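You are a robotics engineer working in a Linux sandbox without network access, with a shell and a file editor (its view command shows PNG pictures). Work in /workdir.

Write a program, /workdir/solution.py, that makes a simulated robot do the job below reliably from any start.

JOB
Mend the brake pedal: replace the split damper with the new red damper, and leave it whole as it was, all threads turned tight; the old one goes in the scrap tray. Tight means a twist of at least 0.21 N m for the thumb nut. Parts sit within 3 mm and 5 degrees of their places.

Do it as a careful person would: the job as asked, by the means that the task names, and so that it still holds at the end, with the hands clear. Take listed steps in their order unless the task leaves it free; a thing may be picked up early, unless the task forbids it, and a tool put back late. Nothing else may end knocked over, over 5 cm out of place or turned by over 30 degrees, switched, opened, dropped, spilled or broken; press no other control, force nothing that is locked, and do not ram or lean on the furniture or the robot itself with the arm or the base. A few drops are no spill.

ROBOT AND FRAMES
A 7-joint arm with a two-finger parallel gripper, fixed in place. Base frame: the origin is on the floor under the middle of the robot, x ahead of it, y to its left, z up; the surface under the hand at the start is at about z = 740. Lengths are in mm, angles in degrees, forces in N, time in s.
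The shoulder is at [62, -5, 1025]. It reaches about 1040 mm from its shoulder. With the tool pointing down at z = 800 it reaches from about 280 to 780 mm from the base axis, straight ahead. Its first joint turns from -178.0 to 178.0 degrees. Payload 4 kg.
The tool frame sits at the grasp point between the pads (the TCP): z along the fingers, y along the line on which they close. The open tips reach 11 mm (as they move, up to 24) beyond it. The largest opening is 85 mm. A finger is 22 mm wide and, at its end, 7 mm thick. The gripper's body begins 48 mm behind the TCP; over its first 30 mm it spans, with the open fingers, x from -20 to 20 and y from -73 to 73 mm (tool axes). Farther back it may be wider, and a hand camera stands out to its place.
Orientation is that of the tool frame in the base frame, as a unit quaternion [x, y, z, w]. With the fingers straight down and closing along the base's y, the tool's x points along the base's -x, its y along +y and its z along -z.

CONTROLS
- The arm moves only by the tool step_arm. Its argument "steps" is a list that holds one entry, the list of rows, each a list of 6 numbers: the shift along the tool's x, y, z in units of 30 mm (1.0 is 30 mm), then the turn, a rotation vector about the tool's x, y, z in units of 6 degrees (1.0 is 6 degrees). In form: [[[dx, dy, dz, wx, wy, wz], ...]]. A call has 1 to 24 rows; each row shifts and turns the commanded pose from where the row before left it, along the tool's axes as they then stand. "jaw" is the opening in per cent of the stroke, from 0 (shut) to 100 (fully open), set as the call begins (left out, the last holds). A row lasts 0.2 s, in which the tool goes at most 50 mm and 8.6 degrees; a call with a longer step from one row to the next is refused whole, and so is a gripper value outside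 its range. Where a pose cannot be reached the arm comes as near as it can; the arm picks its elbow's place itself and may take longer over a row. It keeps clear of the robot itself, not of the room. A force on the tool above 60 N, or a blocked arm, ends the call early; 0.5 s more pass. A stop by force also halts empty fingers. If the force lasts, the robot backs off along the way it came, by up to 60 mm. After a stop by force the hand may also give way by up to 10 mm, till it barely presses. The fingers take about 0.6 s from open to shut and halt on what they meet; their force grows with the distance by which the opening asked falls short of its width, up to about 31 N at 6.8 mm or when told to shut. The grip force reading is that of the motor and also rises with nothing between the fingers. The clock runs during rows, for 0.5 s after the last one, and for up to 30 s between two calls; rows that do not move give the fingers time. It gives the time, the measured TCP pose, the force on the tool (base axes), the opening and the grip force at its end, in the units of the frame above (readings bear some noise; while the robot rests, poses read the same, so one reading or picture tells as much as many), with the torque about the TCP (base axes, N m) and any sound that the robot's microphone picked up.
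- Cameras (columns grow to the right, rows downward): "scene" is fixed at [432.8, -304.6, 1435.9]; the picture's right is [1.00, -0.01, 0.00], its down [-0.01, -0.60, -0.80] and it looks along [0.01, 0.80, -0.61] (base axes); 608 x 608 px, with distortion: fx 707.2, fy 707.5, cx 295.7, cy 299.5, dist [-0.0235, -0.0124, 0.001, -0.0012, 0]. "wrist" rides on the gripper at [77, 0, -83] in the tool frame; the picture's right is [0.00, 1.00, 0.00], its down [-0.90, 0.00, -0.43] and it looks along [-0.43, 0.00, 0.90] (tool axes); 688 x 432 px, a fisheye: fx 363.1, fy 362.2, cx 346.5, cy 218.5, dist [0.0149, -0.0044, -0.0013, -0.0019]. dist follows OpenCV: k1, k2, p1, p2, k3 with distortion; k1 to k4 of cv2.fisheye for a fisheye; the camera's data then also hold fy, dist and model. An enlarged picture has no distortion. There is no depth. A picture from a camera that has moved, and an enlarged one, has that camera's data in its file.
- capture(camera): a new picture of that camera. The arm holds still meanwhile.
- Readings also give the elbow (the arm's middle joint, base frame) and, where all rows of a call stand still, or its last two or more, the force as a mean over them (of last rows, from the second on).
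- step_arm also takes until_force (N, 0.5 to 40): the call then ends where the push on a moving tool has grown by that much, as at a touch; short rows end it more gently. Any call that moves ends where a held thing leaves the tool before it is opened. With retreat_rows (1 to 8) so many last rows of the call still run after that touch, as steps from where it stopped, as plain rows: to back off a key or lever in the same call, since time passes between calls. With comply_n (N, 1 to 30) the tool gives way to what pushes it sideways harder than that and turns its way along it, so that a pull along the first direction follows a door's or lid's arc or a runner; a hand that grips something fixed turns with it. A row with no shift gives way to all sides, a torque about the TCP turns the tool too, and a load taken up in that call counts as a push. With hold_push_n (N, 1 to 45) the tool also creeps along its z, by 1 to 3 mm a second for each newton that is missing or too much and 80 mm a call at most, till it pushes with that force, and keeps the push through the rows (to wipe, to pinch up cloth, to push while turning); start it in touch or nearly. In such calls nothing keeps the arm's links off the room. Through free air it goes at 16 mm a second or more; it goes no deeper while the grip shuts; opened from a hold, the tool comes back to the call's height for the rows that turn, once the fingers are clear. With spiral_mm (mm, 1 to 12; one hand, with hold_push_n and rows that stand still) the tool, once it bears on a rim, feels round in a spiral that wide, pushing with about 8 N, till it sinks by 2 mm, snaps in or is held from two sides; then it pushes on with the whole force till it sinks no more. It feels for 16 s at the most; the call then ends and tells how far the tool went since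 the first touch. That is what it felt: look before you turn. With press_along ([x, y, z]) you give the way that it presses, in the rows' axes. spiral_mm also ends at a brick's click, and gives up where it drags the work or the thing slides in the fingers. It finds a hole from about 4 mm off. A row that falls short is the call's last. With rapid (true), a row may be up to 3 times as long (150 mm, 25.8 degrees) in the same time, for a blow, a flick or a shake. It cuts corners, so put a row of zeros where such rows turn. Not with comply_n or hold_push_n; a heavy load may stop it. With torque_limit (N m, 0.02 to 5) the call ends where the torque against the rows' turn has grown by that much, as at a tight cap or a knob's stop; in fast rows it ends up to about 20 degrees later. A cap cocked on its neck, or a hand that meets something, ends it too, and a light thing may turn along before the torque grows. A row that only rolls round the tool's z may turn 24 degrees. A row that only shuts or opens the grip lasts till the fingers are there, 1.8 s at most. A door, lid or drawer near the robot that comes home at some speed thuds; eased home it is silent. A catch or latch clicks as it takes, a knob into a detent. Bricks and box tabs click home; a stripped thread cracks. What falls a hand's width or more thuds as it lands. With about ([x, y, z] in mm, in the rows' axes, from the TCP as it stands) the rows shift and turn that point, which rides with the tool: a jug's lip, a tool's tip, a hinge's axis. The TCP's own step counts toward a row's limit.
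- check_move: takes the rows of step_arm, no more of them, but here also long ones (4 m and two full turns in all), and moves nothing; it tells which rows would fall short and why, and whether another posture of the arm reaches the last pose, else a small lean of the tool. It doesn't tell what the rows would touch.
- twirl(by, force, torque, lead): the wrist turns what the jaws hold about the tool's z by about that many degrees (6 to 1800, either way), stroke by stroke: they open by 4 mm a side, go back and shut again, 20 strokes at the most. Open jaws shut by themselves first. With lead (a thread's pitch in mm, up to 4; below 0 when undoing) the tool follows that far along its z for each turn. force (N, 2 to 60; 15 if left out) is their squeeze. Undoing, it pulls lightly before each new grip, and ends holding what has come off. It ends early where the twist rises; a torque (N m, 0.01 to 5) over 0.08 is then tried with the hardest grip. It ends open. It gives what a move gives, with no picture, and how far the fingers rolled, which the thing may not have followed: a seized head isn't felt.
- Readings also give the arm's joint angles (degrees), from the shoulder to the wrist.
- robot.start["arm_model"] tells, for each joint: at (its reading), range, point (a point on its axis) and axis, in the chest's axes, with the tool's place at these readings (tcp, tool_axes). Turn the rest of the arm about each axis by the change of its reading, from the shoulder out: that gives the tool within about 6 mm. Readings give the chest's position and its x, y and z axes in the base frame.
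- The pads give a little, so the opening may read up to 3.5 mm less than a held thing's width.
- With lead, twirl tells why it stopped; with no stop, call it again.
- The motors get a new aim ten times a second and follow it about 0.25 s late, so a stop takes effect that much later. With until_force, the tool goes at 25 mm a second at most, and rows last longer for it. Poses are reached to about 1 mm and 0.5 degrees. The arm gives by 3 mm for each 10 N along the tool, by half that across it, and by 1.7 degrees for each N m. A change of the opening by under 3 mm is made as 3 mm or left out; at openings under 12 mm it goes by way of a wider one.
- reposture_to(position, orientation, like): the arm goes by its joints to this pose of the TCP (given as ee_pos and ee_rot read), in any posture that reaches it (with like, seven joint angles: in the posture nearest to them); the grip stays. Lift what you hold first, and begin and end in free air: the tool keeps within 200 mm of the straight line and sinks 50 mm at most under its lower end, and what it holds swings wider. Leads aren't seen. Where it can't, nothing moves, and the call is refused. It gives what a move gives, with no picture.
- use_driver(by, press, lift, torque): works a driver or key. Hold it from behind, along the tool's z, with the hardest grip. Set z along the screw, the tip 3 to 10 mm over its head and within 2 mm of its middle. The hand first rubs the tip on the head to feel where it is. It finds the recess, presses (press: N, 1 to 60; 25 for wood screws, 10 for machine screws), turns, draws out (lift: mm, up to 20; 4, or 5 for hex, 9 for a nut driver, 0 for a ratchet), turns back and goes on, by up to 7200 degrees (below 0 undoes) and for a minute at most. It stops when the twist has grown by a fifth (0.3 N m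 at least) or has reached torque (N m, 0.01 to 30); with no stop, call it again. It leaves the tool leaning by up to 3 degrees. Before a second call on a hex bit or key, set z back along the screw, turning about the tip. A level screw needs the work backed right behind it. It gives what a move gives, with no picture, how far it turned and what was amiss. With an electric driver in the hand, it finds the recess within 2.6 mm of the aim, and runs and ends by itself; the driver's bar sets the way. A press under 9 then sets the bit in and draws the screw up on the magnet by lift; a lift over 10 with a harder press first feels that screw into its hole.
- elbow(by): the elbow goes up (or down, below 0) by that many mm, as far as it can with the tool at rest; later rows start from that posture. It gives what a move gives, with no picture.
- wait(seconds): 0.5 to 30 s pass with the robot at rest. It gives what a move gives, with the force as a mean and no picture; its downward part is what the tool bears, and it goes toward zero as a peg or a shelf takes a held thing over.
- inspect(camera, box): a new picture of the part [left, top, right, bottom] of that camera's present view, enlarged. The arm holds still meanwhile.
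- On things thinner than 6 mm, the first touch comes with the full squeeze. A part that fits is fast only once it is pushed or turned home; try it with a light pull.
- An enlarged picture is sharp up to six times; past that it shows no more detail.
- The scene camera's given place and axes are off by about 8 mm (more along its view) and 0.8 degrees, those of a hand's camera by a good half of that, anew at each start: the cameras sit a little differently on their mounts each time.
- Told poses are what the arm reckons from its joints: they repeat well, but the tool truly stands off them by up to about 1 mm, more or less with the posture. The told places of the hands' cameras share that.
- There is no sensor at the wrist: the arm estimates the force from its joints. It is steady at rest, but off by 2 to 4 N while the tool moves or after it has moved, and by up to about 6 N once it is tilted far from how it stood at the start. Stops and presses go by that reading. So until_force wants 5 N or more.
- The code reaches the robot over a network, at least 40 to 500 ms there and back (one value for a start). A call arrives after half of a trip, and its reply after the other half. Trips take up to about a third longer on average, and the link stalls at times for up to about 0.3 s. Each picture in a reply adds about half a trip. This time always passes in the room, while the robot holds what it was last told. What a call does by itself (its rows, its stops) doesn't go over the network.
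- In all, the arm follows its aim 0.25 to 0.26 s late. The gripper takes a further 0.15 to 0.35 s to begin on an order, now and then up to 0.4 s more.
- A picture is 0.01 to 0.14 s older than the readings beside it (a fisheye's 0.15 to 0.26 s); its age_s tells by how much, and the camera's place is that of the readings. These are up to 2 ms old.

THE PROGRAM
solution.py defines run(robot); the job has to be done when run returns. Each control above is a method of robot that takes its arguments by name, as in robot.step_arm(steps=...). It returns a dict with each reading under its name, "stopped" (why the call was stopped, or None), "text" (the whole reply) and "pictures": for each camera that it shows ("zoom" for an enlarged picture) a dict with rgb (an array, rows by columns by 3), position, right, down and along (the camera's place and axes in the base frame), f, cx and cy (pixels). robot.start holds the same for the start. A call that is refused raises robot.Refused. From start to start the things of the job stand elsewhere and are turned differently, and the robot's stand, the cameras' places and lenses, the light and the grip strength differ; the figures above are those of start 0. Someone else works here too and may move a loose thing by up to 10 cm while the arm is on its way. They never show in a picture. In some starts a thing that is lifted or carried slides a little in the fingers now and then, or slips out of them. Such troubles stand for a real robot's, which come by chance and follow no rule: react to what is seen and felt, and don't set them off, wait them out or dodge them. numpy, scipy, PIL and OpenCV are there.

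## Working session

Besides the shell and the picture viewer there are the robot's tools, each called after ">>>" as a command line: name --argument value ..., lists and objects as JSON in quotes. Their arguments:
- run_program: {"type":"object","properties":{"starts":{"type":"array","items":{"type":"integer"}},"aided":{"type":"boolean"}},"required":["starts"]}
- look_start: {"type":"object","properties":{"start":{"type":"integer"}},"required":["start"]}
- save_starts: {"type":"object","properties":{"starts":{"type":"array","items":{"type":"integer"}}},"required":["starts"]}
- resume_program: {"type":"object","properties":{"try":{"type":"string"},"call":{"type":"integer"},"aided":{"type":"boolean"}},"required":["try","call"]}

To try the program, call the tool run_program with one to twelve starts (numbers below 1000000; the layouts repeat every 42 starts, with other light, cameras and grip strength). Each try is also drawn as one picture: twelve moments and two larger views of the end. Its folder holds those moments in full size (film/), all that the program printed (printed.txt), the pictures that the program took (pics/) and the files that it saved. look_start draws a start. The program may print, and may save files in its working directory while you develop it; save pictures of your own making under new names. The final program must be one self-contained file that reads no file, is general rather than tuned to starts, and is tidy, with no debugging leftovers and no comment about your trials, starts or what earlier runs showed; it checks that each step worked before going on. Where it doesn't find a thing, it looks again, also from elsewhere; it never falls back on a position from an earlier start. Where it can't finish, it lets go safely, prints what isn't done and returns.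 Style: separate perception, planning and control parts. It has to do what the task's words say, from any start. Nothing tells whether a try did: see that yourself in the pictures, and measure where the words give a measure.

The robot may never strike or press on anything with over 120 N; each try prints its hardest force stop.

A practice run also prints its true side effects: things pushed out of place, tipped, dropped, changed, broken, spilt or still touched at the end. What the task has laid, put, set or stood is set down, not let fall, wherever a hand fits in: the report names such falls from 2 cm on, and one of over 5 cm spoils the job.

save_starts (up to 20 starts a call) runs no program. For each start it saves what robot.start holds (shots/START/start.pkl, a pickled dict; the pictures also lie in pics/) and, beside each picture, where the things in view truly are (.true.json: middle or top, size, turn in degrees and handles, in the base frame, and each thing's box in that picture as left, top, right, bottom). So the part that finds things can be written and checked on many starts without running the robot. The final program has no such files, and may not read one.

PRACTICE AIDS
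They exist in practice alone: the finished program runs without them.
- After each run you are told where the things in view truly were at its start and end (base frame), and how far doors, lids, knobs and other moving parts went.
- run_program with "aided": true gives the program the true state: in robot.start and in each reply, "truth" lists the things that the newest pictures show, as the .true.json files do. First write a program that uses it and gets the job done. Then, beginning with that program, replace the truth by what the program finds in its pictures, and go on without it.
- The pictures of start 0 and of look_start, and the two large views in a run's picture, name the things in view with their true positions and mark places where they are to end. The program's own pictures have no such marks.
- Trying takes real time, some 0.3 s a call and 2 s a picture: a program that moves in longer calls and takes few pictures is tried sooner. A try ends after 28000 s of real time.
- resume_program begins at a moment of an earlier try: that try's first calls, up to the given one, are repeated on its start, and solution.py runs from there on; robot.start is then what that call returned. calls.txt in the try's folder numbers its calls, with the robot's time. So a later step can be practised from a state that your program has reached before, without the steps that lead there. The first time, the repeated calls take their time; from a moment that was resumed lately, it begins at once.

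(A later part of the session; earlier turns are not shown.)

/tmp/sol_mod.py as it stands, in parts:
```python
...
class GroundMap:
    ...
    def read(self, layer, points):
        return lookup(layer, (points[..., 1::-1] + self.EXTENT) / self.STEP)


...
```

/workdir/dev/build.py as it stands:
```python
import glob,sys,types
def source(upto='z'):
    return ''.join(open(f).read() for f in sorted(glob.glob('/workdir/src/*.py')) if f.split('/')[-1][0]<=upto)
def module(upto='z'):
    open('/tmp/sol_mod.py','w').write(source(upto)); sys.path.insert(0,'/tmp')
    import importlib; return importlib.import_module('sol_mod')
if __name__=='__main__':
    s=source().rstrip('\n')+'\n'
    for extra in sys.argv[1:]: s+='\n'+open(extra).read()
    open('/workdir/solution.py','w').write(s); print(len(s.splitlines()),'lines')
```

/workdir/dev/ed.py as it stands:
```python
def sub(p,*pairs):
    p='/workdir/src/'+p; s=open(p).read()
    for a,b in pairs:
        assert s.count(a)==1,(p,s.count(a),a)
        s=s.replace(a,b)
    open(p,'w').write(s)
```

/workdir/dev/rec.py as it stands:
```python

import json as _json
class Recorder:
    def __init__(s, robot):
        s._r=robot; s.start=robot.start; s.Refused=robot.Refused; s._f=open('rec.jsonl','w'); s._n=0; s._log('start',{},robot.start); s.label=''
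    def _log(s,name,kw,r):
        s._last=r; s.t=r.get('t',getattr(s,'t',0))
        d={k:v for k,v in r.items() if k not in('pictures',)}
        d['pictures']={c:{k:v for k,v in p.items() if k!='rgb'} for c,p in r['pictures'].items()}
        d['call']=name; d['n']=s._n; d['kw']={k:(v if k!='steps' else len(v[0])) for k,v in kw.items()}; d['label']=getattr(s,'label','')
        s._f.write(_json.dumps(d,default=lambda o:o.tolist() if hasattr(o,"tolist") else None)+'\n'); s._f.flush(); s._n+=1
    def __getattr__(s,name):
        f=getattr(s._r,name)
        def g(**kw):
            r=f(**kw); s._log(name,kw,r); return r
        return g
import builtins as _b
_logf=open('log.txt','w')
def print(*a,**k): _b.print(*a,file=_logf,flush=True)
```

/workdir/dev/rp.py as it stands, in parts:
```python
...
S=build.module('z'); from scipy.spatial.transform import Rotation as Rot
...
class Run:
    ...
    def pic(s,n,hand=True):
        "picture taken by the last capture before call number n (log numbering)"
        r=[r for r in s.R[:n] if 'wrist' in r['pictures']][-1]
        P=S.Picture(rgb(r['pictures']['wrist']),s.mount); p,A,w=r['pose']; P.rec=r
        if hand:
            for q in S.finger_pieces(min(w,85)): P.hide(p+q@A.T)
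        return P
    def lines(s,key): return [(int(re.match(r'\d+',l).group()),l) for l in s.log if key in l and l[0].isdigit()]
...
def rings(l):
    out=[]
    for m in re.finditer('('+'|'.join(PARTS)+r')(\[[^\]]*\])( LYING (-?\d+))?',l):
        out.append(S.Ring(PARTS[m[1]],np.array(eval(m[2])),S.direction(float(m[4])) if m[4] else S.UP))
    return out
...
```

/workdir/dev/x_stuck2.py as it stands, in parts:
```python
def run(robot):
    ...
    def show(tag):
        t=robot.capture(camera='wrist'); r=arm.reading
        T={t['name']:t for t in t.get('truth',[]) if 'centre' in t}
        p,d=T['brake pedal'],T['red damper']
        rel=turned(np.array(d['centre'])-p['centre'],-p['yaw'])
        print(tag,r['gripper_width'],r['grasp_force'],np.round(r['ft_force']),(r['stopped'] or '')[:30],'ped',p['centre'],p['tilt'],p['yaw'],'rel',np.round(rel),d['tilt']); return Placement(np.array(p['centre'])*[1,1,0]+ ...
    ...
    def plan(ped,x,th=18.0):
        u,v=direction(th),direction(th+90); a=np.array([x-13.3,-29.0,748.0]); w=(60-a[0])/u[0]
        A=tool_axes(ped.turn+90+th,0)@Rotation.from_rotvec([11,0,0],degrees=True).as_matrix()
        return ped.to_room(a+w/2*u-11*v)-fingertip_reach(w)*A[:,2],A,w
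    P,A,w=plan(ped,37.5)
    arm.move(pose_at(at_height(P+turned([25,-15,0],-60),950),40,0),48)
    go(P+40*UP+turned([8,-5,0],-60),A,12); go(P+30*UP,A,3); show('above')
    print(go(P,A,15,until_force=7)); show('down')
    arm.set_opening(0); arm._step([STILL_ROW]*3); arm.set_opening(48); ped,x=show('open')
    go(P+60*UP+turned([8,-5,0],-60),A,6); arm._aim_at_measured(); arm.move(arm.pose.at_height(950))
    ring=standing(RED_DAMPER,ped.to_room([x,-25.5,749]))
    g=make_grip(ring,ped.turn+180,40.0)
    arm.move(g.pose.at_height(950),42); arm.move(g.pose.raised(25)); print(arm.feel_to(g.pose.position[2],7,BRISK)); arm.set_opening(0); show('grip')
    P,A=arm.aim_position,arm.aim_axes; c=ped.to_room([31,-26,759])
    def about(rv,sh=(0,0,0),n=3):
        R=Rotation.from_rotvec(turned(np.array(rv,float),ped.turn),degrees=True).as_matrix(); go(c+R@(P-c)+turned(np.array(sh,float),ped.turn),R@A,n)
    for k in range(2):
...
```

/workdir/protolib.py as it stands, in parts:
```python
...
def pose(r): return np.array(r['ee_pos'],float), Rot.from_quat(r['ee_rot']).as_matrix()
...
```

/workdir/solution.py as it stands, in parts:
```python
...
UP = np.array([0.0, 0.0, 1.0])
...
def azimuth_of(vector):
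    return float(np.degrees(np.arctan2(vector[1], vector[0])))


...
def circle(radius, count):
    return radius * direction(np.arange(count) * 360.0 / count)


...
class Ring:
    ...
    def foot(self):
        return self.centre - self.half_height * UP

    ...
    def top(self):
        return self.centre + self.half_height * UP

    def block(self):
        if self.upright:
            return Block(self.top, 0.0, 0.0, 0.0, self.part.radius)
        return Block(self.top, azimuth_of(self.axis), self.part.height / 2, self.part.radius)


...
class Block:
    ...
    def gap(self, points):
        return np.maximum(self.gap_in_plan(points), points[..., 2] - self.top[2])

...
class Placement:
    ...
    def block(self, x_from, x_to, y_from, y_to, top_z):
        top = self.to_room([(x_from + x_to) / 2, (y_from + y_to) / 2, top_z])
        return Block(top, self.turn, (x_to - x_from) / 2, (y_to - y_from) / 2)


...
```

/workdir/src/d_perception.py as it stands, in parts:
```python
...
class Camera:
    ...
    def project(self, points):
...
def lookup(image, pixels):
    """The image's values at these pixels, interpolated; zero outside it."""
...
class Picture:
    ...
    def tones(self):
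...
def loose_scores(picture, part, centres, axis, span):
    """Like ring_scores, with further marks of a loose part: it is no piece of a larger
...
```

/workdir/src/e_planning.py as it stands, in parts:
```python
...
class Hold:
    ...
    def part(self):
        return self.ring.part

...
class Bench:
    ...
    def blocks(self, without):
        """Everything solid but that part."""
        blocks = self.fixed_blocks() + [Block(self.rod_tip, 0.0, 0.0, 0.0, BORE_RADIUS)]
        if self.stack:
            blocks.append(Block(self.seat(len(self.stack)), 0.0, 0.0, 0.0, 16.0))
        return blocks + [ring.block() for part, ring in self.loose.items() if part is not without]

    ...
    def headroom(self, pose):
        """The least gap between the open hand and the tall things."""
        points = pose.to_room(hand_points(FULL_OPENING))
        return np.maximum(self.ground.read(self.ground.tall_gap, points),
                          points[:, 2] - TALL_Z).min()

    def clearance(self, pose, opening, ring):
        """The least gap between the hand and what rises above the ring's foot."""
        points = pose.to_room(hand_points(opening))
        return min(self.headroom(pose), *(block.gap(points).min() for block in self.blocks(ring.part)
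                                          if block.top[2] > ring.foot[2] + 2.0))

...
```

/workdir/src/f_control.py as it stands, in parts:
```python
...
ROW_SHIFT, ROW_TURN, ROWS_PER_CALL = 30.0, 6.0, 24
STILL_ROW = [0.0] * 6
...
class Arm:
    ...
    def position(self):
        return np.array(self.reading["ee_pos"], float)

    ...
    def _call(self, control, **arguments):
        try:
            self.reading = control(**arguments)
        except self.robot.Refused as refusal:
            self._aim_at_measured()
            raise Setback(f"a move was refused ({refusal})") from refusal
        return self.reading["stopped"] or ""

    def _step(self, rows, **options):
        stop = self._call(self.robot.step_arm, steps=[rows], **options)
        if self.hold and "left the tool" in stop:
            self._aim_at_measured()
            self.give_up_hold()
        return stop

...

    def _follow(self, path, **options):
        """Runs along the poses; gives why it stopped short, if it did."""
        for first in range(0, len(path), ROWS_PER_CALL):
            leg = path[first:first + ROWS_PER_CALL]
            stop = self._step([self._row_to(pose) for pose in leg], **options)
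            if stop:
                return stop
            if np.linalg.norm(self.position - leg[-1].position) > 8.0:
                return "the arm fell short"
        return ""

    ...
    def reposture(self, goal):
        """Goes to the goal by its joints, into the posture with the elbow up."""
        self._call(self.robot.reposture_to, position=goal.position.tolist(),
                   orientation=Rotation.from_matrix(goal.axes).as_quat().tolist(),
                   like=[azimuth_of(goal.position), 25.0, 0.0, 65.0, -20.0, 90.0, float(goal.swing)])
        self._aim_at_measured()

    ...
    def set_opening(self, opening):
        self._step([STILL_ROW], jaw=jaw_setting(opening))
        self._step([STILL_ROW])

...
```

>>> resume_program --try "019_start5" --call 201 --aided true

```text
start 5: the program crashed; ended at 635 s after 15 calls; force stops 0; side effects: none; picture: runs/038_start5/film.png
truly, at the start (base frame, mm): brake pedal middle [155.0, 489.0, 820.0], turned -60.0 degrees; red damper middle [205.0, 350.0, 760.0], turned -61.0 degrees; spacer middle [209.0, 396.0, 810.0], turned -60.0 degrees; yellow damper middle [209.0, 396.0, 825.0], turned -60.0 degrees; spacer middle [209.0, 396.0, 839.0], turned -60.0 degrees; coil spring middle [209.0, 396.0, 860.0], turned -60.0 degrees; brass collar middle [209.0, 396.0, 882.0], turned -60.0 degrees; thumb nut middle [209.0, 396.0, 895.0], turned -60.0 degrees; split damper middle [209.0, 396.0, 796.0], turned -60.0 degrees; scrap tray top [460.0, 332.0, 744.0], turned -45.0 degrees
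truly, at the end (base frame, mm): brake pedal middle [155.0, 487.0, 820.0], turned -59.0 degrees; red damper middle [208.0, 347.0, 759.0], turned -59.0 degrees; spacer middle [349.0, 276.0, 744.0], turned -83.0 degrees; yellow damper middle [229.0, 576.0, 750.0], turned -67.0 degrees; spacer middle [370.0, 476.0, 744.0], turned -83.0 degrees; coil spring middle [270.0, 295.0, 756.0], turned -66.0 degrees; brass collar middle [270.0, 496.0, 746.0], turned -73.0 degrees; thumb nut middle [310.0, 436.0, 747.0], turned -84.0 degrees; split damper middle [459.0, 332.0, 754.0], turned -69.0 degrees; scrap tray top [460.0, 332.0, 744.0], turned -45.0 degrees; scrap tray middle [460.0, 332.0, 752.0], turned -45.0 degrees
above 48.4 0.1 [-1.  0.  1.]  ped [155.0, 488.0, 820.0] 0 -60.0 rel [146. -25. -60.] 1

down 48.4 0.0 [-0.  1.  1.]  ped [155.0, 488.0, 820.0] 0 -60.0 rel [146. -25. -60.] 1
open 48.0 0.1 [-1.  1.  1.]  ped [155.0, 487.0, 820.0] 0 -59.0 rel [147. -27. -61.] 1
Traceback (most recent call last):
  File "solution.py", line 1213, in _call
    self.reading = control(**arguments)
                   ~~~~~~~^^^^^^^^^^^^^
Refused: row 1 steps farther than a row can; nothing moved

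The above exception was the direct cause of the following exception:

Traceback (most recent call last):
  File "solution.py", line 1954, in run
    go(P+60*UP+turned([8,-5,0],-60),A,6); arm._aim_at_measured(); arm.move(arm.pose.at_height(950))
                                                                  ~~~~~~~~^^^^^^^^^^^^^^^^^^^^^^^^^
  File "solution.py", line 1254, in move
    if self._follow(path + [goal], **options):
       ~~~~~~~~~~~~^^^^^^^^^^^^^^^^^^^^^^^^^^
  File "solution.py", line 1237, in _follow
    stop = self._step([self._row_to(pose) for pose in leg], **options)
  File "solution.py", line 1220, in _step
    stop = self._call(self.robot.step_arm, steps=[rows], **options)
  File "solution.py", line 1216, in _call
    raise Setback(f"a move was refused ({refusal})") from refusal
<run_path>.Setback: a move was refused (row 1 steps farther than a row can; nothing moved)
```

```bash
cd /workdir && python - <<'E'
import sys; sys.path.insert(0,'dev')
from ed import sub
sub('f_control.py',("""    def _follow(self, path, **options):
        \"\"\"Runs along the poses; gives why it stopped short, if it did.\"\"\"
""","""    def _level_jaws(self):
        \"\"\"Takes out a roll of the jaws, such as a move that fell short may have left.\"\"\"
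        turn = Rotation.from_matrix(self.aim_axes.T @ self.pose.axes).as_rotvec(degrees=True)
        count = min(int(np.linalg.norm(turn) / 3.5), ROWS_PER_CALL)
        if count:
            self.aim_axes = self.pose.axes
            self._step([[0.0, 0.0, 0.0, *map(float, turn / count / ROW_TURN)]] * count)

    def _follow(self, path, **options):
        \"\"\"Runs along the poses; gives why it stopped short, if it did.\"\"\"
        self._level_jaws()
"""))
s=open('dev/x_stuck2.py').read()
s=s.replace("arm._step([STILL_ROW]*3); arm.set_opening(48)","show('shut'); arm._step([STILL_ROW]*14); arm.set_opening(48)")
open('dev/x_stuck2.py','w').write(s)
E
python dev/build.py dev/x_stuck2.py
```

```text
1976 lines
```

>>> resume_program --try "019_start5" --call 201 --aided true

```text
start 5: the program crashed; ended at 654 s after 25 calls; force stops 0; side effects: bp red is still touched; picture: runs/039_start5/film.png
truly, at the start (base frame, mm): brake pedal middle [155.0, 489.0, 820.0], turned -60.0 degrees; red damper middle [205.0, 350.0, 760.0], turned -61.0 degrees; spacer middle [209.0, 396.0, 810.0], turned -60.0 degrees; yellow damper middle [209.0, 396.0, 825.0], turned -60.0 degrees; spacer middle [209.0, 396.0, 839.0], turned -60.0 degrees; coil spring middle [209.0, 396.0, 860.0], turned -60.0 degrees; brass collar middle [209.0, 396.0, 882.0], turned -60.0 degrees; thumb nut middle [209.0, 396.0, 895.0], turned -60.0 degrees; split damper middle [209.0, 396.0, 796.0], turned -60.0 degrees; scrap tray top [460.0, 332.0, 744.0], turned -45.0 degrees
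truly, at the end (base frame, mm): brake pedal middle [157.0, 487.0, 820.0], turned -58.0 degrees; red damper middle [213.0, 346.0, 759.0], turned -59.0 degrees; yellow damper middle [229.0, 576.0, 750.0], turned -67.0 degrees; spacer middle [370.0, 476.0, 744.0], turned -83.0 degrees; coil spring middle [270.0, 295.0, 756.0], turned -66.0 degrees; brass collar middle [270.0, 496.0, 746.0], turned -73.0 degrees; thumb nut middle [310.0, 436.0, 747.0], turned -84.0 degrees; split damper middle [459.0, 332.0, 754.0], turned -69.0 degrees; scrap tray top [460.0, 332.0, 744.0], turned -45.0 degrees; scrap tray middle [460.0, 332.0, 752.0], turned -45.0 degrees; leaflet middle [444.0, 720.0, 873.0], turned -37.0 degrees
above 48.4 0.1 [-0.  1.  1.]  ped [155.0, 488.0, 820.0] 0 -60.0 rel [146. -25. -60.] 1

down 48.4 0.0 [-1.  1.  0.]  ped [155.0, 488.0, 820.0] 0 -60.0 rel [146. -25. -60.] 1
shut 37.7 26.7 [-1. -1.  4.] stopped in row 1: the held thi ped [155.0, 487.0, 820.0] 0 -59.0 rel [147. -27. -61.] 0
open 48.0 0.0 [-2.  2.  1.]  ped [156.0, 487.0, 820.0] 0 -59.0 rel [148. -27. -61.] 1
False
grip 26.5 35.8 [-1.  3.  2.]  ped [156.0, 487.0, 820.0] 0 -59.0 rel [149. -25. -61.] 1
Traceback (most recent call last):
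  File "solution.py", line 1213, in _call
    self.reading = control(**arguments)
                   ~~~~~~~^^^^^^^^^^^^^
Refused: row 1 steps farther than a row can; nothing moved

The above exception was the direct cause of the following exception:

Traceback (most recent call last):
  File "solution.py", line 1971, in run
    for a in (15,-15,0): about([0,0,a],[2,0,3])
                         ~~~~~^^^^^^^^^^^^^^^^^
  File "solution.py", line 1969, in about
    R=Rotation.from_rotvec(turned(np.array(rv,float),ped.turn),degrees=True).as_matrix(); go(c+R@(P-c)+turned(np.array(sh,float),ped.turn),R@A,n)
                                                                                          ~~^^^^^^^^^^^^^^^^^^^^^^^^^^^^^^^^^^^^^^^^^^^^^^^^^^^^^
  File "solution.py", line 1951, in go
    arm.pose=keep; return arm._step(rows,**o)
                          ~~~~~~~~~^^^^^^^^^^
  File "solution.py", line 1220, in _step
    stop = self._call(self.robot.step_arm, steps=[rows], **options)
  File "solution.py", line 1216, in _call
    raise Setback(f"a move was refused ({refusal})") from refusal
<run_path>.Setback: a move was refused (row 1 steps farther than a row can; nothing moved)
```

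```bash
cd /workdir && sed -i 's/sh=(0,0,0),n=3/sh=(0,0,0),n=6/' dev/x_stuck2.py && python dev/build.py dev/x_stuck2.py
```

```text
1976 lines
```

>>> resume_program --try "019_start5" --call 201 --aided true

```text
start 5: the program ran to its end; ended at 696 s after 51 calls; force stops 0; side effects: none; picture: runs/040_start5/film.png
truly, at the start (base frame, mm): brake pedal middle [155.0, 489.0, 820.0], turned -60.0 degrees; red damper middle [205.0, 350.0, 760.0], turned -61.0 degrees; spacer middle [209.0, 396.0, 810.0], turned -60.0 degrees; yellow damper middle [209.0, 396.0, 825.0], turned -60.0 degrees; spacer middle [209.0, 396.0, 839.0], turned -60.0 degrees; coil spring middle [209.0, 396.0, 860.0], turned -60.0 degrees; brass collar middle [209.0, 396.0, 882.0], turned -60.0 degrees; thumb nut middle [209.0, 396.0, 895.0], turned -60.0 degrees; split damper middle [209.0, 396.0, 796.0], turned -60.0 degrees; scrap tray top [460.0, 332.0, 744.0], turned -45.0 degrees
truly, at the end (base frame, mm): brake pedal middle [162.0, 484.0, 820.0], turned -60.0 degrees; red damper middle [215.0, 342.0, 760.0], turned -60.0 degrees; spacer middle [349.0, 276.0, 744.0], turned -83.0 degrees; yellow damper middle [229.0, 576.0, 750.0], turned -67.0 degrees; spacer middle [370.0, 476.0, 744.0], turned -83.0 degrees; coil spring middle [270.0, 295.0, 756.0], turned -66.0 degrees; brass collar middle [270.0, 496.0, 746.0], turned -73.0 degrees; thumb nut middle [310.0, 436.0, 747.0], turned -84.0 degrees; split damper middle [459.0, 332.0, 754.0], turned -69.0 degrees; scrap tray top [460.0, 332.0, 744.0], turned -45.0 degrees; scrap tray middle [460.0, 332.0, 752.0], turned -45.0 degrees; leaflet middle [444.0, 720.0, 873.0], turned -37.0 degrees
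above 48.4 0.1 [-0.  0.  2.]  ped [155.0, 488.0, 820.0] 0 -60.0 rel [146. -25. -60.] 1

down 48.4 0.0 [-0.  0.  1.]  ped [155.0, 488.0, 820.0] 0 -60.0 rel [146. -25. -60.] 1
shut 36.8 36.0 [-3.  2.  3.] stopped in row 1: the held thi ped [155.0, 487.0, 820.0] 0 -59.0 rel [148. -26. -61.] 1
open 48.0 0.0 [-1.  2.  1.]  ped [156.0, 487.0, 820.0] 0 -59.0 rel [149. -25. -61.] 1
False
grip 26.5 35.5 [-1.  4.  1.]  ped [157.0, 487.0, 820.0] 0 -59.0 rel [149. -26. -61.] 1
twist 26.5 35.5 [-2.  1.  2.]  ped [158.0, 485.0, 820.0] 0 -59.0 rel [149. -26. -61.] 1
roll 26.7 35.7 [-2.  3.  1.]  ped [159.0, 485.0, 820.0] 0 -59.0 rel [150. -27. -61.] 1
pitch 26.7 35.5 [0. 6. 3.]  ped [159.0, 484.0, 820.0] 0 -59.0 rel [150. -26. -61.] 2
twist 26.5 35.6 [-3.  3. -3.]  ped [161.0, 483.0, 820.0] 0 -60.0 rel [149. -25. -60.] 1
roll 26.5 36.4 [-1.  9. -0.]  ped [161.0, 483.0, 820.0] 0 -59.0 rel [150. -27. -61.] 2
pitch 26.5 35.8 [-1.  7.  1.]  ped [162.0, 482.0, 820.0] 0 -59.0 rel [149. -28. -61.] 2
lift 26.5 36.1 [-0. -1. -8.]  ped [162.0, 485.0, 820.0] 0 -60.0 rel [150. -26. -60.] 1
end 44.4 0.1 [-1.  4.  1.]  ped [162.0, 484.0, 820.0] 0 -60.0 rel [149. -25. -60.] 1
```

```bash
cd /workdir; for f in runs/02[4679]*/log.txt runs/03[0-3]*/log.txt; do awk -v f=$(basename $(dirname $f)) '/^[0-9]+ *> /{step=$0} /pos \[/{match($0,/pos \[[^]]*\]/); pos=substr($0,RSTART,RLENGTH)} /Trying again.*slipped/{s=step; sub(/ t=.*/,"",s); printf "%s | %s | %s | %s |", f, substr($0,19,14), substr(s,1,28), pos; k=0; while(k<12 && (getline l)>0){k++; if(l ~ /misfit/){print " " substr(l,index(l,"->")); break}}; if(k>=12) print ""}' $f; done
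```

```text
024_start11 | split damper s | 163 > set_down P[610.6, 307. | pos [619.1, 160.8, 1051.2] |
024_start11 | upper spacer s | 267  > locate upper spacer | pos [298.7, 395.7, 766.4] |
024_start11 | coil spring sl | 314  > sight_rod  | pos [455.5, 232.9, 769.5] |
024_start11 | coil spring sl | 353  > locate coil spring | pos [473.8, 233.3, 767.6] |
024_start15 | lower spacer s | 233  > locate lower spacer | pos [495.2, -218.9, 766.7] |
024_start37 | red damper sli | 186  > sight_rod  | pos [521.0, 146.8, 768.3] |
024_start38 | red damper sli | 199  > locate red damper | pos [609.5, -16.8, 767.9] |
027_start30 | split damper s | 165  > sight_rod  | pos [174.3, 624.0, 815.1] | -> 1.66 
029_start25 | upper spacer s | 112 > set_down P[458.6, 493. | pos [458.5, 493.4, 786.0] |
030_start4 | yellow damper  | 124  > sight_rod  | pos [375.0, 326.4, 844.5] | -> 1.05 
030_start4 | upper spacer s | 307  > sight_rod  | pos [177.7, 391.3, 766.3] |
030_start6 | split damper s | 170  > sight_rod  | pos [314.5, 550.0, 814.8] | -> 1.00 
030_start6 | split damper s | 197 > set_down P[302.1, 273. | pos [301.5, 274.3, 792.2] |
030_start8 | lower spacer s | 156 > set_down P[405.2, 189. | pos [520.5, 9.9, 949.9] |
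031_start33 | split damper s | 174  > sight_rod  | pos [318.3, 572.6, 815.6] | -> 2.21 
031_start35 | yellow damper  | 259  > sight_rod  | pos [246.7, 439.3, 768.3] |
032_start1 | thumb nut slip | 39  > sight_rod  | pos [264.6, 581.2, 929.5] | -> 0.83 
032_start2 | thumb nut slip | 39  > sight_rod  | pos [434.3, 110.0, 939.2] | -> 0.77 
033_start12 | thumb nut slip | 92> set_down P[555.6, 149.1, | pos [562.0, 119.6, 765.8] |
```

```bash
cd /workdir && sed -n 1,56p src/b_geometry.py && cat src/d_perception.py
```

```text
# ======================================================================================
# Geometry
# ======================================================================================

UP = np.array([0.0, 0.0, 1.0])


def direction(azimuth):
    """The level unit vector at this azimuth, or one for each of several."""
    angle = np.radians(azimuth)
    return np.stack([np.cos(angle), np.sin(angle), np.zeros_like(angle)], axis=-1)


def azimuth_of(vector):
    return float(np.degrees(np.arctan2(vector[1], vector[0])))


def nearest_turn(angle, reference):
    """The angle, shifted by whole turns to lie nearest to the reference."""
    return reference + (angle - reference + 180.0) % 360.0 - 180.0


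def turned(points, angle):
    """The points, turned about the vertical through the origin."""
    return np.asarray(points) @ np.array([direction(angle), direction(angle + 90.0), UP])


def at_height(point, z):
    return np.array([point[0], point[1], z], float)


def level_distance(points, other=(0.0, 0.0)):
    points = np.asarray(points)
    return np.hypot(points[..., 0] - other[0], points[..., 1] - other[1])


def unit(vectors):
    return vectors / (np.linalg.norm(vectors, axis=-1, keepdims=True) + 1e-12)


def circle(radius, count):
    return radius * direction(np.arange(count) * 360.0 / count)


def lattice(xs, ys, zs):
    """All points with these coordinates."""
    return np.stack(np.meshgrid(xs, ys, zs, indexing="ij"), -1).reshape(-1, 3).astype(float)


def places_around(centre, reach, step):
    """Level lattice points within reach of the centre."""
    ticks = step * np.arange(-(reach // step), reach // step + 1)
    offsets = lattice(ticks, ticks, 0.0)
    return centre + offsets[level_distance(offsets) <= reach]


# ======================================================================================
# Perception
# ======================================================================================

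def ramp(values, zero_at, one_at):
    return np.clip((values - zero_at) / (one_at - zero_at), 0.0, 1.0)


def best_found(finds):
    """The best of several pairs of a thing and its score."""
    return max(finds, key=lambda found: found[1])


def neutral(red, blue):
    return ramp(np.hypot(red - 0.2, blue - 0.15), 0.19, 0.11)


# How much a tone is like each colour. A tone is log(R/G), log(B/G) and log(G), each
# less the table's value, which takes out the exposure and the colour cast.
COLOURS = {
    "table": lambda red, blue, light: ramp(np.hypot(red, blue), 0.17, 0.09),
    "black": lambda red, blue, light: neutral(red, blue) * ramp(light, -0.1, -0.35),
    "silver": lambda red, blue, light: neutral(red, blue) * ramp(light, -0.5, -0.25),
    "red": lambda red, blue, light: ramp(red, 0.55, 0.8) * ramp(blue, -0.5, -0.25),
    "brown": lambda red, blue, light: (ramp(red, 0.33, 0.48) * ramp(red, 1.0, 0.85)
                                       * ramp(blue, -0.4, -0.2)),
    "yellow": lambda red, blue, light: ramp(blue, -0.15, -0.4),
    "blue": lambda red, blue, light: ramp(blue - red, 0.15, 0.4),
}


class Camera:
    """The fisheye on the hand, or its enlarged and undistorted view. The mount is its true
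    shift and turn from the told pose, in the camera's own axes."""

    def __init__(self, data, mount=np.zeros(6)):
        told_axes = np.array([data["right"], data["down"], data["along"]], float)
        self.data = data
        self.eye = np.array(data["position"], float) + mount[:3] @ told_axes
        self.axes = Rotation.from_rotvec(mount[3:], degrees=True).as_matrix() @ told_axes

    def project(self, points):
        data = self.data
        local = (points - self.eye) @ self.axes.T
        if "dist" not in data:
            return local[..., :2] / local[..., 2:] * data["f"] + (data["cx"], data["cy"])
        off_axis = np.hypot(local[..., 0], local[..., 1]) + 1e-9
        angle = np.minimum(np.arctan2(off_axis, local[..., 2]), 1.35)
        bent = angle * np.polyval([*data["dist"][::-1], 1.0], angle ** 2)
        return (local[..., :2] * (bent / off_axis)[..., None] * (data["f"], data["fy"])
                + (data["cx"], data["cy"]))

    def project_outline(self, points, strokes):
        """Pixels, unit normals and pixel lengths of short strokes through the points."""
        pixels = self.project(points)
        along = self.project(points + strokes) - pixels
        return pixels, unit(along)[..., ::-1] * (1, -1), np.linalg.norm(along, axis=-1)

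    def pixel_size(self, point):
        return np.linalg.norm(point - self.eye) / self.data["f"]


def lookup(image, pixels):
    """The image's values at these pixels, interpolated; zero outside it."""
    flat = pixels.reshape(-1, 2).astype(np.float32)
    padded = np.pad(flat, ((0, 1024 - len(flat) % 1024), (0, 0))).reshape(-1, 1024, 2)
    values = cv2.remap(image, padded, None, cv2.INTER_LINEAR)
    return values.reshape(-1, *image.shape[2:])[:len(flat)].reshape(
        pixels.shape[:-1] + image.shape[2:])


class Picture:
    """A hand camera picture, with masks of the pixels that give a free view and of those
    that show the pedal or the tray."""

    def __init__(self, data, mount=np.zeros(6)):
        self.camera = Camera(data, mount)
        self.smooth = cv2.GaussianBlur(np.asarray(data["rgb"], np.float32), (0, 0), 0.8)
        self.free = np.zeros(self.smooth.shape[:2], np.float32)
        self.free[2:-2, 2:-2] = 1.0
        self.known = np.zeros_like(self.free)

    @cached_property
    def tones(self):
        red, green, blue = np.moveaxis(np.log(self.smooth + 6.0), -1, 0)
        tones = np.dstack([red - green, blue - green, green])
        greenish = tones[(np.maximum(red, blue) < green - 0.03) & (green > 4.0)]
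        if len(greenish) == 0:
            return tones
        table = np.median(greenish, axis=0)
        nearest = np.argsort(level_distance(greenish, table))[:len(greenish) // 2 + 1]
        return tones - np.median(greenish[nearest], axis=0)

    @cached_property
    def shades(self):
        """The colour channels on a scale on which edges are about equally plain in
        light and in shade."""
        return np.sqrt(self.smooth / 255.0)

    @cached_property
    def bare_table(self):
        """A layer whose only edges are those between the table and the things on it."""
        likeness = COLOURS["table"](*np.moveaxis(self.tones, -1, 0))
        return np.dstack([cv2.GaussianBlur(likeness, (0, 0), 1.0)] * 2)

    def _paint(self, mask, value, points, margin):
        hull = cv2.convexHull(np.round(self.camera.project(points)).astype(np.int32))
        cv2.fillConvexPoly(mask, hull, value)
        cv2.polylines(mask, [hull], True, value, 2 * margin)

    def hide(self, points, margin=4):
        """Leaves out what the convex hull of these points covers."""
        self._paint(self.free, 0.0, points, margin)

    def mark_known(self, points):
        self._paint(self.known, 1.0, points, 4)

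    def sees(self, points):
        return lookup(self.free, self.camera.project(points)) > 0.99

    def likeness(self, colour, points):
        """How much the points look like that colour, from 0 to 1; 0 where hidden."""
        pixels = self.camera.project(points)
        tones = np.moveaxis(lookup(self.tones, pixels), -1, 0)
        return COLOURS[colour](*tones) * lookup(self.free, pixels)

    def strangeness(self, points):
        """How much the points show something that is neither table, pedal nor tray."""
        pixels = self.camera.project(points)
        return ((lookup(self.free, pixels) - self.likeness("table", points))
                * (1.0 - lookup(self.known, pixels)))

    def contrast(self, points, strokes, span):
        """The change of colour across each stroke, between the span (pixels) on one side
        and on the other; 0 where hidden."""
        pixels, normals, _ = self.camera.project_outline(points, strokes)
        change = (lookup(self.shades, pixels + span * normals)
                  - lookup(self.shades, pixels - span * normals))
        return np.linalg.norm(change, axis=-1) * (lookup(self.free, pixels) > 0.99)

    def edge_support(self, points, strokes, span):
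        """The share of an outline, or of each of several, that lies on edges."""
        lengths = self.camera.project_outline(points, strokes)[2]
        change = self.contrast(points, strokes, span)
        return (change / (change + 0.05) * lengths).sum(axis=-1) / lengths.sum(axis=-1)

    def find_edges(self, layers, pixels, normals, reach):
        """How far along each normal the plainest edge in the layers lies, and how far to
        trust it."""
        step = 0.5
        offsets = np.arange(-reach - 1.0, reach + 1.01, step)
        profile = lookup(layers, pixels[:, None] + offsets[:, None] * normals[:, None])
        slopes = np.linalg.norm(profile[:, 2:] - profile[:, :-2], axis=-1)
        nearness = 1.0 - 0.4 * (offsets[2:-2] / reach) ** 2
        best = (slopes[:, 1:-1] * nearness).argmax(axis=1) + 1
        before, peak, after = (slopes[np.arange(len(best)), best + k] for k in (-1, 0, 1))
        between = np.clip((after - before) / (2 * (2 * peak - before - after) + 1e-9), -1, 1)
        trust = peak / (peak + 0.03) * (lookup(self.free, pixels) > 0.99)
        return offsets[best + 1] + step * between, trust


def fit_outline(picture, layers, outline, values, reach):
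    """Adjusts the values (in mm or degrees) until outline(values), a pair of points and
    strokes, lies on edges in the picture's layers. It starts within reach (pixels) of them."""
    values = np.array(values, float)
    for share in (1.0, 0.6, 0.35):
        points, strokes = outline(values)
        pixels, normals, lengths = picture.camera.project_outline(points, strokes)
        offsets, trust = picture.find_edges(layers, pixels, normals,
                                            max(1.5, round(share * reach)))
        trust = trust * lengths / lengths.mean()
        slopes = np.stack([((picture.camera.project(outline(values + 0.01 * nudge)[0])
                             - pixels) * normals).sum(axis=1) / 0.01
                           for nudge in np.eye(len(values))], axis=1)
        trust[np.abs(slopes).max(axis=1) > 50.0] = 0.0      # the point changed rims
        weights = trust
        for _ in range(6):
            normal_matrix = slopes.T @ (weights[:, None] * slopes) + 0.02 * np.eye(len(values))
            change = np.linalg.solve(normal_matrix, slopes.T @ (weights * offsets))
            weights = trust / (1.0 + ((offsets - slopes @ change) / 0.7) ** 2)
        values += change
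    return values


def ring_outline(part, centres, axis, eye, count=32):
    """The silhouette of a part at one centre or at several, as points and strokes."""
    centres = centres[..., None, :]
    across = unit(np.cross(axis, (0.6, 0.0, 0.8) if abs(axis[2]) > 0.7 else UP))
    spokes = circle(1.0, count) @ np.array([across, np.cross(axis, across), axis])
    sight = centres - eye
    near_end = -np.sign(sight @ axis)
    ends = np.where((spokes * sight).sum(axis=-1) > -part.radius, near_end, -near_end)
    rims = centres + part.radius * spokes + ends[..., None] * part.height / 2 * axis
    sides = np.repeat([-1.0, 1.0], 4)[:, None] * unit(np.cross(axis, sight))
    stations = np.tile([-0.36, -0.12, 0.12, 0.36], 2)[:, None] * part.height * axis
    flanks = centres + part.radius * sides + stations
    strokes = np.concatenate([np.cross(axis, spokes) * np.pi * part.diameter / count,
                              np.tile(axis * part.height / 4, (8, 1))])
    return np.concatenate([rims, flanks], axis=-2), strokes


def circle_outline(centres, radius, count=24):
    spokes = circle(radius, count)
    return centres[..., None, :] + spokes, np.cross(UP, spokes) * 2 * np.pi / count


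def box_outline(placement, box, margin, eye):
    """The silhouette of a box on the table, grown by the margin, as points and strokes."""
    x_from, x_to, y_from, y_to, top_z = box + margin * np.array([-1, 1, -1, 1, 0])
    corners = placement.to_room([(x_from, y_from, 0), (x_to, y_from, 0),
                                 (x_to, y_to, 0), (x_from, y_to, 0)])
    points, strokes = [], []
    for start, end in zip(corners, np.roll(corners, -1, axis=0)):
        faces_eye = np.cross(end - start, UP) @ (eye - start) > 0
        shares = np.linspace(0.08, 0.92, 14)[:, None]
        points.append(start + shares * (end - start) + (TABLE_Z if faces_eye else top_z) * UP)
        strokes.append(np.tile((end - start) / 14, (14, 1)))
    return np.concatenate(points), np.concatenate(strokes)


def border(box, margin, z):
    """Points round the ground plan of a box, by the margin outside it."""
    x_from, x_to, y_from, y_to, _ = box
    return np.concatenate([
        lattice(np.linspace(x_from + 15, x_to - 15, 5), (y_from - margin, y_to + margin), z),
        lattice((x_from - margin, x_to + margin), (y_from + 15, y_to - 15), z)])


# Patterns: the colours that points of a thing, in its own frame, should show.
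PEDAL_PATTERN = (("black", border(PEDAL_PLATE, -8, PLATE_Z)),
                 ("table", border(PEDAL_PLATE, 12, TABLE_Z)),
                 ("silver", np.array([(-150 - 10 * k, 0, TABLE_Z + 52 + 8 * k)
                                      for k in range(8)], float)))
TRAY_PATTERN = (("red", border(TRAY_BODY, -7, TRAY_RIM_Z - 8)),
                ("red", lattice((-30, 0, 30), (-25, 25), TRAY_FLOOR_Z)),
                ("table", border(TRAY_BODY, 12, TRAY_RIM_Z - 12)))


def find_box(picture, pattern, box, turns, centre, reach):
    """The placement near the centre that best shows the pattern, fitted to the box's
    edges, with its score from 0 to 1."""
    def scores(origins, turn):
        return np.prod([picture.likeness(colour, origins[:, None] + turned(points, turn))
                        .mean(axis=1) for colour, points in pattern], axis=0) ** (1 / 3)

    def best_of(origins_at, turns):
        options = [(scores(origins_at(turn), turn), turn) for turn in turns]
        values, turn = max(options, key=lambda option: option[0].max())
        return origins_at(turn)[values.argmax()], turn

    middles = places_around(at_height(centre, 0.0), reach, 10.0)
    patches = middles[:, None] + circle(22.0, 6) + PLATE_Z * UP
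    middles = middles[picture.likeness(pattern[0][0], patches).mean(axis=1) > 0.45]
    if len(middles) == 0:
        return None, 0.0
    middle_in_box = np.array([(box[0] + box[1]) / 2, 0.0, 0.0])
    origin, turn = best_of(lambda turn: middles - turned(middle_in_box, turn), turns)
    origin, turn = best_of(lambda _: places_around(origin, 12.0, 3.0),
                           turn + np.arange(-6.0, 6.1, 1.5))

    def placed(values):
        return Placement(at_height(values, 0.0), values[2])

    def outline(values):
        return box_outline(placed(values), box, values[3], picture.camera.eye)

    placement = placed(fit_outline(picture, picture.bare_table, outline, [*origin[:2], turn, 0.0],
                                   9.0 / picture.camera.pixel_size(at_height(origin, TABLE_Z))))
    return placement, float(scores(placement.origin[None], placement.turn)[0])


def find_pedal(picture, centre, reach):
    return find_box(picture, PEDAL_PATTERN, PEDAL_PLATE, np.arange(0, 360, 7.5), centre, reach)


def find_tray(picture, centre, reach):
    return find_box(picture, TRAY_PATTERN, TRAY_BODY, np.arange(0, 180, 10.0), centre, reach)


def chamfer_edges(tips):
    """The outlines of the two edges of the chamfer round the rod's tip."""
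    return (circle_outline(tips, ROD_RADIUS - ROD_CHAMFER),
            circle_outline(tips - ROD_CHAMFER * UP, ROD_RADIUS))


def find_rod_tip(close_up, near, reach):
    """The rod's tip near that place, told by its chamfer; None if it is not seen."""
    pixel_size = close_up.camera.pixel_size(at_height(near, ROD_TIP_Z))

    def scores(tips, span):
        shares = [ramp(close_up.contrast(*edge, span / pixel_size), 0.02, 0.06).mean(axis=-1)
                  for edge in chamfer_edges(tips)]
        return np.sqrt(shares[0] * shares[1])

    def outline(values):
        return [np.concatenate(pair) for pair in zip(*chamfer_edges(at_height(values, ROD_TIP_Z)))]

    tips = places_around(at_height(near, ROD_TIP_Z), reach, 0.35)
    fits = [fit_outline(close_up, close_up.shades, outline, tip[:2], 0.4 / pixel_size)
            for tip in tips[np.argsort(scores(tips, 0.3))[-6:]]]
    fits = np.array([at_height(fit, ROD_TIP_Z) for fit in fits])
    tip, score = best_found(zip(fits, scores(fits, 0.15)))
    return tip if score > 0.68 else None


def calibrate_mount(sightings, tip_guess):
    """The camera's mount and the rod tip's place that best explain the tip's pixels.
    The sightings are pairs of a picture's data and a pixel. Also gives the misses."""
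    def misses(values):
        tip = at_height(values[6:], ROD_TIP_Z)
        return np.array([Camera(data, values[:6]).project(tip) - pixel
                         for data, pixel in sightings])

    def residuals(values):
        return np.concatenate([misses(values).ravel() / 0.5,
                               values[:6] / (3.0, 3.0, 7.0, 0.35, 0.35, 0.35)])

    values = least_squares(residuals, [*np.zeros(6), *tip_guess[:2]],
                           loss="soft_l1", f_scale=2.0).x
    return values[:6], at_height(values[6:], ROD_TIP_Z), np.linalg.norm(misses(values), axis=1)


def ring_scores(picture, part, centres, axis, span):
    """How well the part, at each of the centres, explains the picture (0 to 1)."""
    points, strokes = ring_outline(part, centres, axis, picture.camera.eye)
    inside = points + 0.15 * (centres[:, None] - points)
    return (picture.likeness(part.colour, inside).mean(axis=1)
            * picture.edge_support(points, strokes, span))


def loose_scores(picture, part, centres, axis, span):
    """Like ring_scores, with further marks of a loose part: it is no piece of a larger
    thing, a standing one shows a dark bore, and a lying one stands out by its colour."""
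    points, _ = ring_outline(part, centres, axis, picture.camera.eye)
    outside = points + 6.0 * unit(points - centres[:, None])
    alone = ramp(picture.strangeness(outside).mean(axis=1), 0.5, 0.25)
    if part.colour in ("black", "silver"):      # the pedal's own edges mimic these
        alone *= 1.0 - 0.35 * lookup(picture.known, picture.camera.project(points)).mean(axis=1)
    if abs(axis[2]) > 0.7:
        tops = centres[:, None] + part.height / 2 * UP
        face, bore = (lookup(picture.tones, picture.camera.project(tops + circle(radius, 8)))[..., 2]
                      for radius in (0.65 * part.radius, 1.2))
        marks = 0.5 + 0.5 * ramp(np.sort(face, axis=1)[:, 1] - bore.mean(axis=1), 0.02, 0.25)
    else:
        marks = 1.0 - 0.6 * picture.likeness(part.colour, outside).mean(axis=1)
    return alone * marks * ring_scores(picture, part, centres, axis, span)


def find_part(picture, part, feet, step):
    """The part, standing or lying on one of these places (a lattice of that step), with
    its score from 0 to 1."""
    patches = feet[:, None] + circle(0.8 * part.radius, 8) + part.height / 2 * UP
    feet = feet[picture.likeness(part.colour, patches).mean(axis=1) > 0.15]
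    if len(feet) == 0:
        return None, 0.0
    span = max(1.5, 0.8 * step / picture.camera.pixel_size(feet.mean(axis=0)))

    def best_with(axis):
        centres = feet + Ring(part, UP, axis).half_height * UP
        scores = loose_scores(picture, part, centres, axis, span)
        return Ring(part, centres[scores.argmax()], axis), scores.max()

    lying, _ = best_found(best_with(direction(turn)) for turn in np.arange(0.0, 180.0, 15.0))
    fits = [refind_ring(picture, ring, 1.5 * step)[0] for ring in (best_with(UP)[0], lying)]
    return best_found((ring, loose_scores(picture, part, ring.centre[None], ring.axis, 1.2)[0])
                      for ring in fits)


def refind_ring(picture, ring, reach):
    """The ring, looked for within reach of its place and at its height, with its score."""
    centres = places_around(ring.centre, reach, 1.5 * picture.camera.pixel_size(ring.centre))
    scores = ring_scores(picture, ring.part, centres, ring.axis, 1.5)
    fits = [fit_ring(picture, replace(ring, centre=centre), 3.0)
            for centre in centres[np.argsort(scores)[-3:]]]
    return best_found((fit, ring_scores(picture, fit.part, fit.centre[None], fit.axis, 1.2)[0])
                      for fit in fits)


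def find_held(picture, ring):
    """The ring between the fingers, with the share of its visible outline that lies on
    edges. Its colour is not scored, since a bright ring mirrors the dark hand."""
    ring, _ = refind_ring(picture, ring, 6.0)
    points, strokes = ring_outline(ring.part, ring.centre, ring.axis, picture.camera.eye)
    visible = max(0.4, picture.sees(points[:-8]).mean())
    return ring, picture.edge_support(points, strokes, 1.2) / visible


def colour_share(picture, ring):
    """How much of the ring's top face shows its colour."""
    return picture.likeness(ring.part.colour, ring.top + circle(0.65 * ring.part.radius, 12)).mean()


def fit_ring(picture, ring, reach):
    """The ring, shifted and turned at its height to lie on the picture's edges."""
    def moved(values):
        return Ring(ring.part, ring.centre + at_height(values, 0.0), turned(ring.axis, values[2]))

    def outline(values):
        trial = moved(values)
        return ring_outline(ring.part, trial.centre, trial.axis, picture.camera.eye)

    return moved(fit_outline(picture, picture.shades, outline, np.zeros(3), reach))
```

```bash
cd /workdir && cat > dev/lint.py <<'E'
import ast,re,sys,collections
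src=open('/workdir/solution.py').read(); t=ast.parse(src)
for i,l in enumerate(src.splitlines(),1):
    if len(l)>100 or l!=l.rstrip(): print('line',i,len(l))
uses=collections.Counter(n.id if isinstance(n,ast.Name) else n.attr for n in ast.walk(t) if isinstance(n,(ast.Name,ast.Attribute)) and isinstance(n.ctx,ast.Load))
for n in ast.walk(t):
    names=[]
    if isinstance(n,(ast.FunctionDef,ast.ClassDef)): names=[n.name]
    elif isinstance(n,ast.Name) and isinstance(n.ctx,ast.Store): names=[n.id]
    elif isinstance(n,ast.Attribute) and isinstance(n.ctx,ast.Store): names=[n.attr]
    elif isinstance(n,(ast.Import,ast.ImportFrom)): names=[a.asname or a.name for a in n.names]
    for x in names:
        if not uses[x] and x not in('run','_','__init__'): print('unused',x,n.lineno)
for f in ast.walk(t):
    if isinstance(f,ast.FunctionDef):
        loads={n.id for n in ast.walk(f) if isinstance(n,ast.Name) and isinstance(n.ctx,ast.Load)}
        for x in {n.id for n in ast.walk(f) if isinstance(n,ast.Name) and isinstance(n.ctx,ast.Store)}|{a.arg for a in f.args.args}:
            if x not in loads and x not in('_','self'): print('unused local',f.name,x)
print(len(src.splitlines()),'lines', re.findall(r'truth|open\(|TODO|start \d|run 0',src))
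E
python dev/build.py && python dev/lint.py; cp solution.py dev/good_040_final.py; python -c "
import random; r=random.Random(2712); x=r.sample(range(1000,1000000),60); print(x); print([a%42 for a in x])"
```

```text
1936 lines
line 647 101
line 955 101
line 1312 101
1936 lines []
[930350, 292763, 925840, 987798, 282317, 309790, 153602, 70033, 397191, 492512, 617332, 202357, 504016, 656052, 190505, 714738, 57705, 418338, 643683, 732448, 994405, 177042, 515712, 686215, 686256, 721892, 649201, 705455, 13574, 182869, 326759, 831979, 607039, 661504, 878372, 301112, 756393, 473644, 715091, 259233, 853445, 141705, 981614, 458200, 834034, 810689, 146608, 518039, 734249, 970001, 976656, 215902, 59887, 324714, 811190, 416480, 933017, 205546, 949142, 768539]
[8, 23, 34, 0, 35, 40, 8, 19, 39, 20, 16, 1, 16, 12, 35, 24, 39, 18, 33, 10, 13, 12, 36, 19, 18, 38, 7, 23, 8, 1, 41, 1, 13, 4, 26, 14, 15, 10, 41, 9, 5, 39, 32, 22, 40, 5, 28, 11, 5, 11, 30, 22, 37, 12, 2, 8, 29, 40, 26, 23]
```

```bash
cd /workdir && python - <<'E'
import sys; sys.path.insert(0,'dev')
from ed import sub
sub('d_perception.py',("""        tops = centres[:, None] + part.height / 2 * UP
        face, bore = (lookup(picture.tones, picture.camera.project(tops + circle(radius, 8)))[..., 2]
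                      for radius in (0.65 * part.radius, 1.2))""","""        tops, light = centres[:, None] + part.height / 2 * UP, picture.tones[..., 2]
        face, bore = (lookup(light, picture.camera.project(tops + circle(radius, 8)))
                      for radius in (0.65 * part.radius, 1.2))"""))
sub('e_planning.py',("""        return min(self.headroom(pose), *(block.gap(points).min() for block in self.blocks(ring.part)
                                          if block.top[2] > ring.foot[2] + 2.0))""","""        blocks = [block for block in self.blocks(ring.part) if block.top[2] > ring.foot[2] + 2.0]
        return min(self.headroom(pose), *(block.gap(points).min() for block in blocks))"""))
sub('f_control.py',("""        self._call(self.robot.reposture_to, position=goal.position.tolist(),
                   orientation=Rotation.from_matrix(goal.axes).as_quat().tolist(),
                   like=[azimuth_of(goal.position), 25.0, 0.0, 65.0, -20.0, 90.0, float(goal.swing)])""","""        elbow_up = [azimuth_of(goal.position), 25.0, 0.0, 65.0, -20.0, 90.0, float(goal.swing)]
        self._call(self.robot.reposture_to, position=goal.position.tolist(),
                   orientation=Rotation.from_matrix(goal.axes).as_quat().tolist(), like=elbow_up)"""))
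E
python dev/build.py && python dev/lint.py && cd dev && python - <<'E'
from rp import *
import os; os.chdir('/workdir')
R=Run('031_start34'); n,l=[(n,l) for n,l in R.lines('find red damper') if 'None' not in l][-1]; print(l[:150])
P=R.pic(n); r=rings(l.split('->')[1])[0]; print(S.loose_scores(P,r.part,r.centre[None],r.axis,1.2))
E
cd /workdir && python dev/build.py dev/rec.py dev/wrap.py
```

```text
1936 lines
1936 lines []
192    find red damper, [388.59, 413.45, 750.0], 130.00 -> (red damper[389.6, 413.6, 750.0], 0.81) 
[0.8]
2006 lines
```

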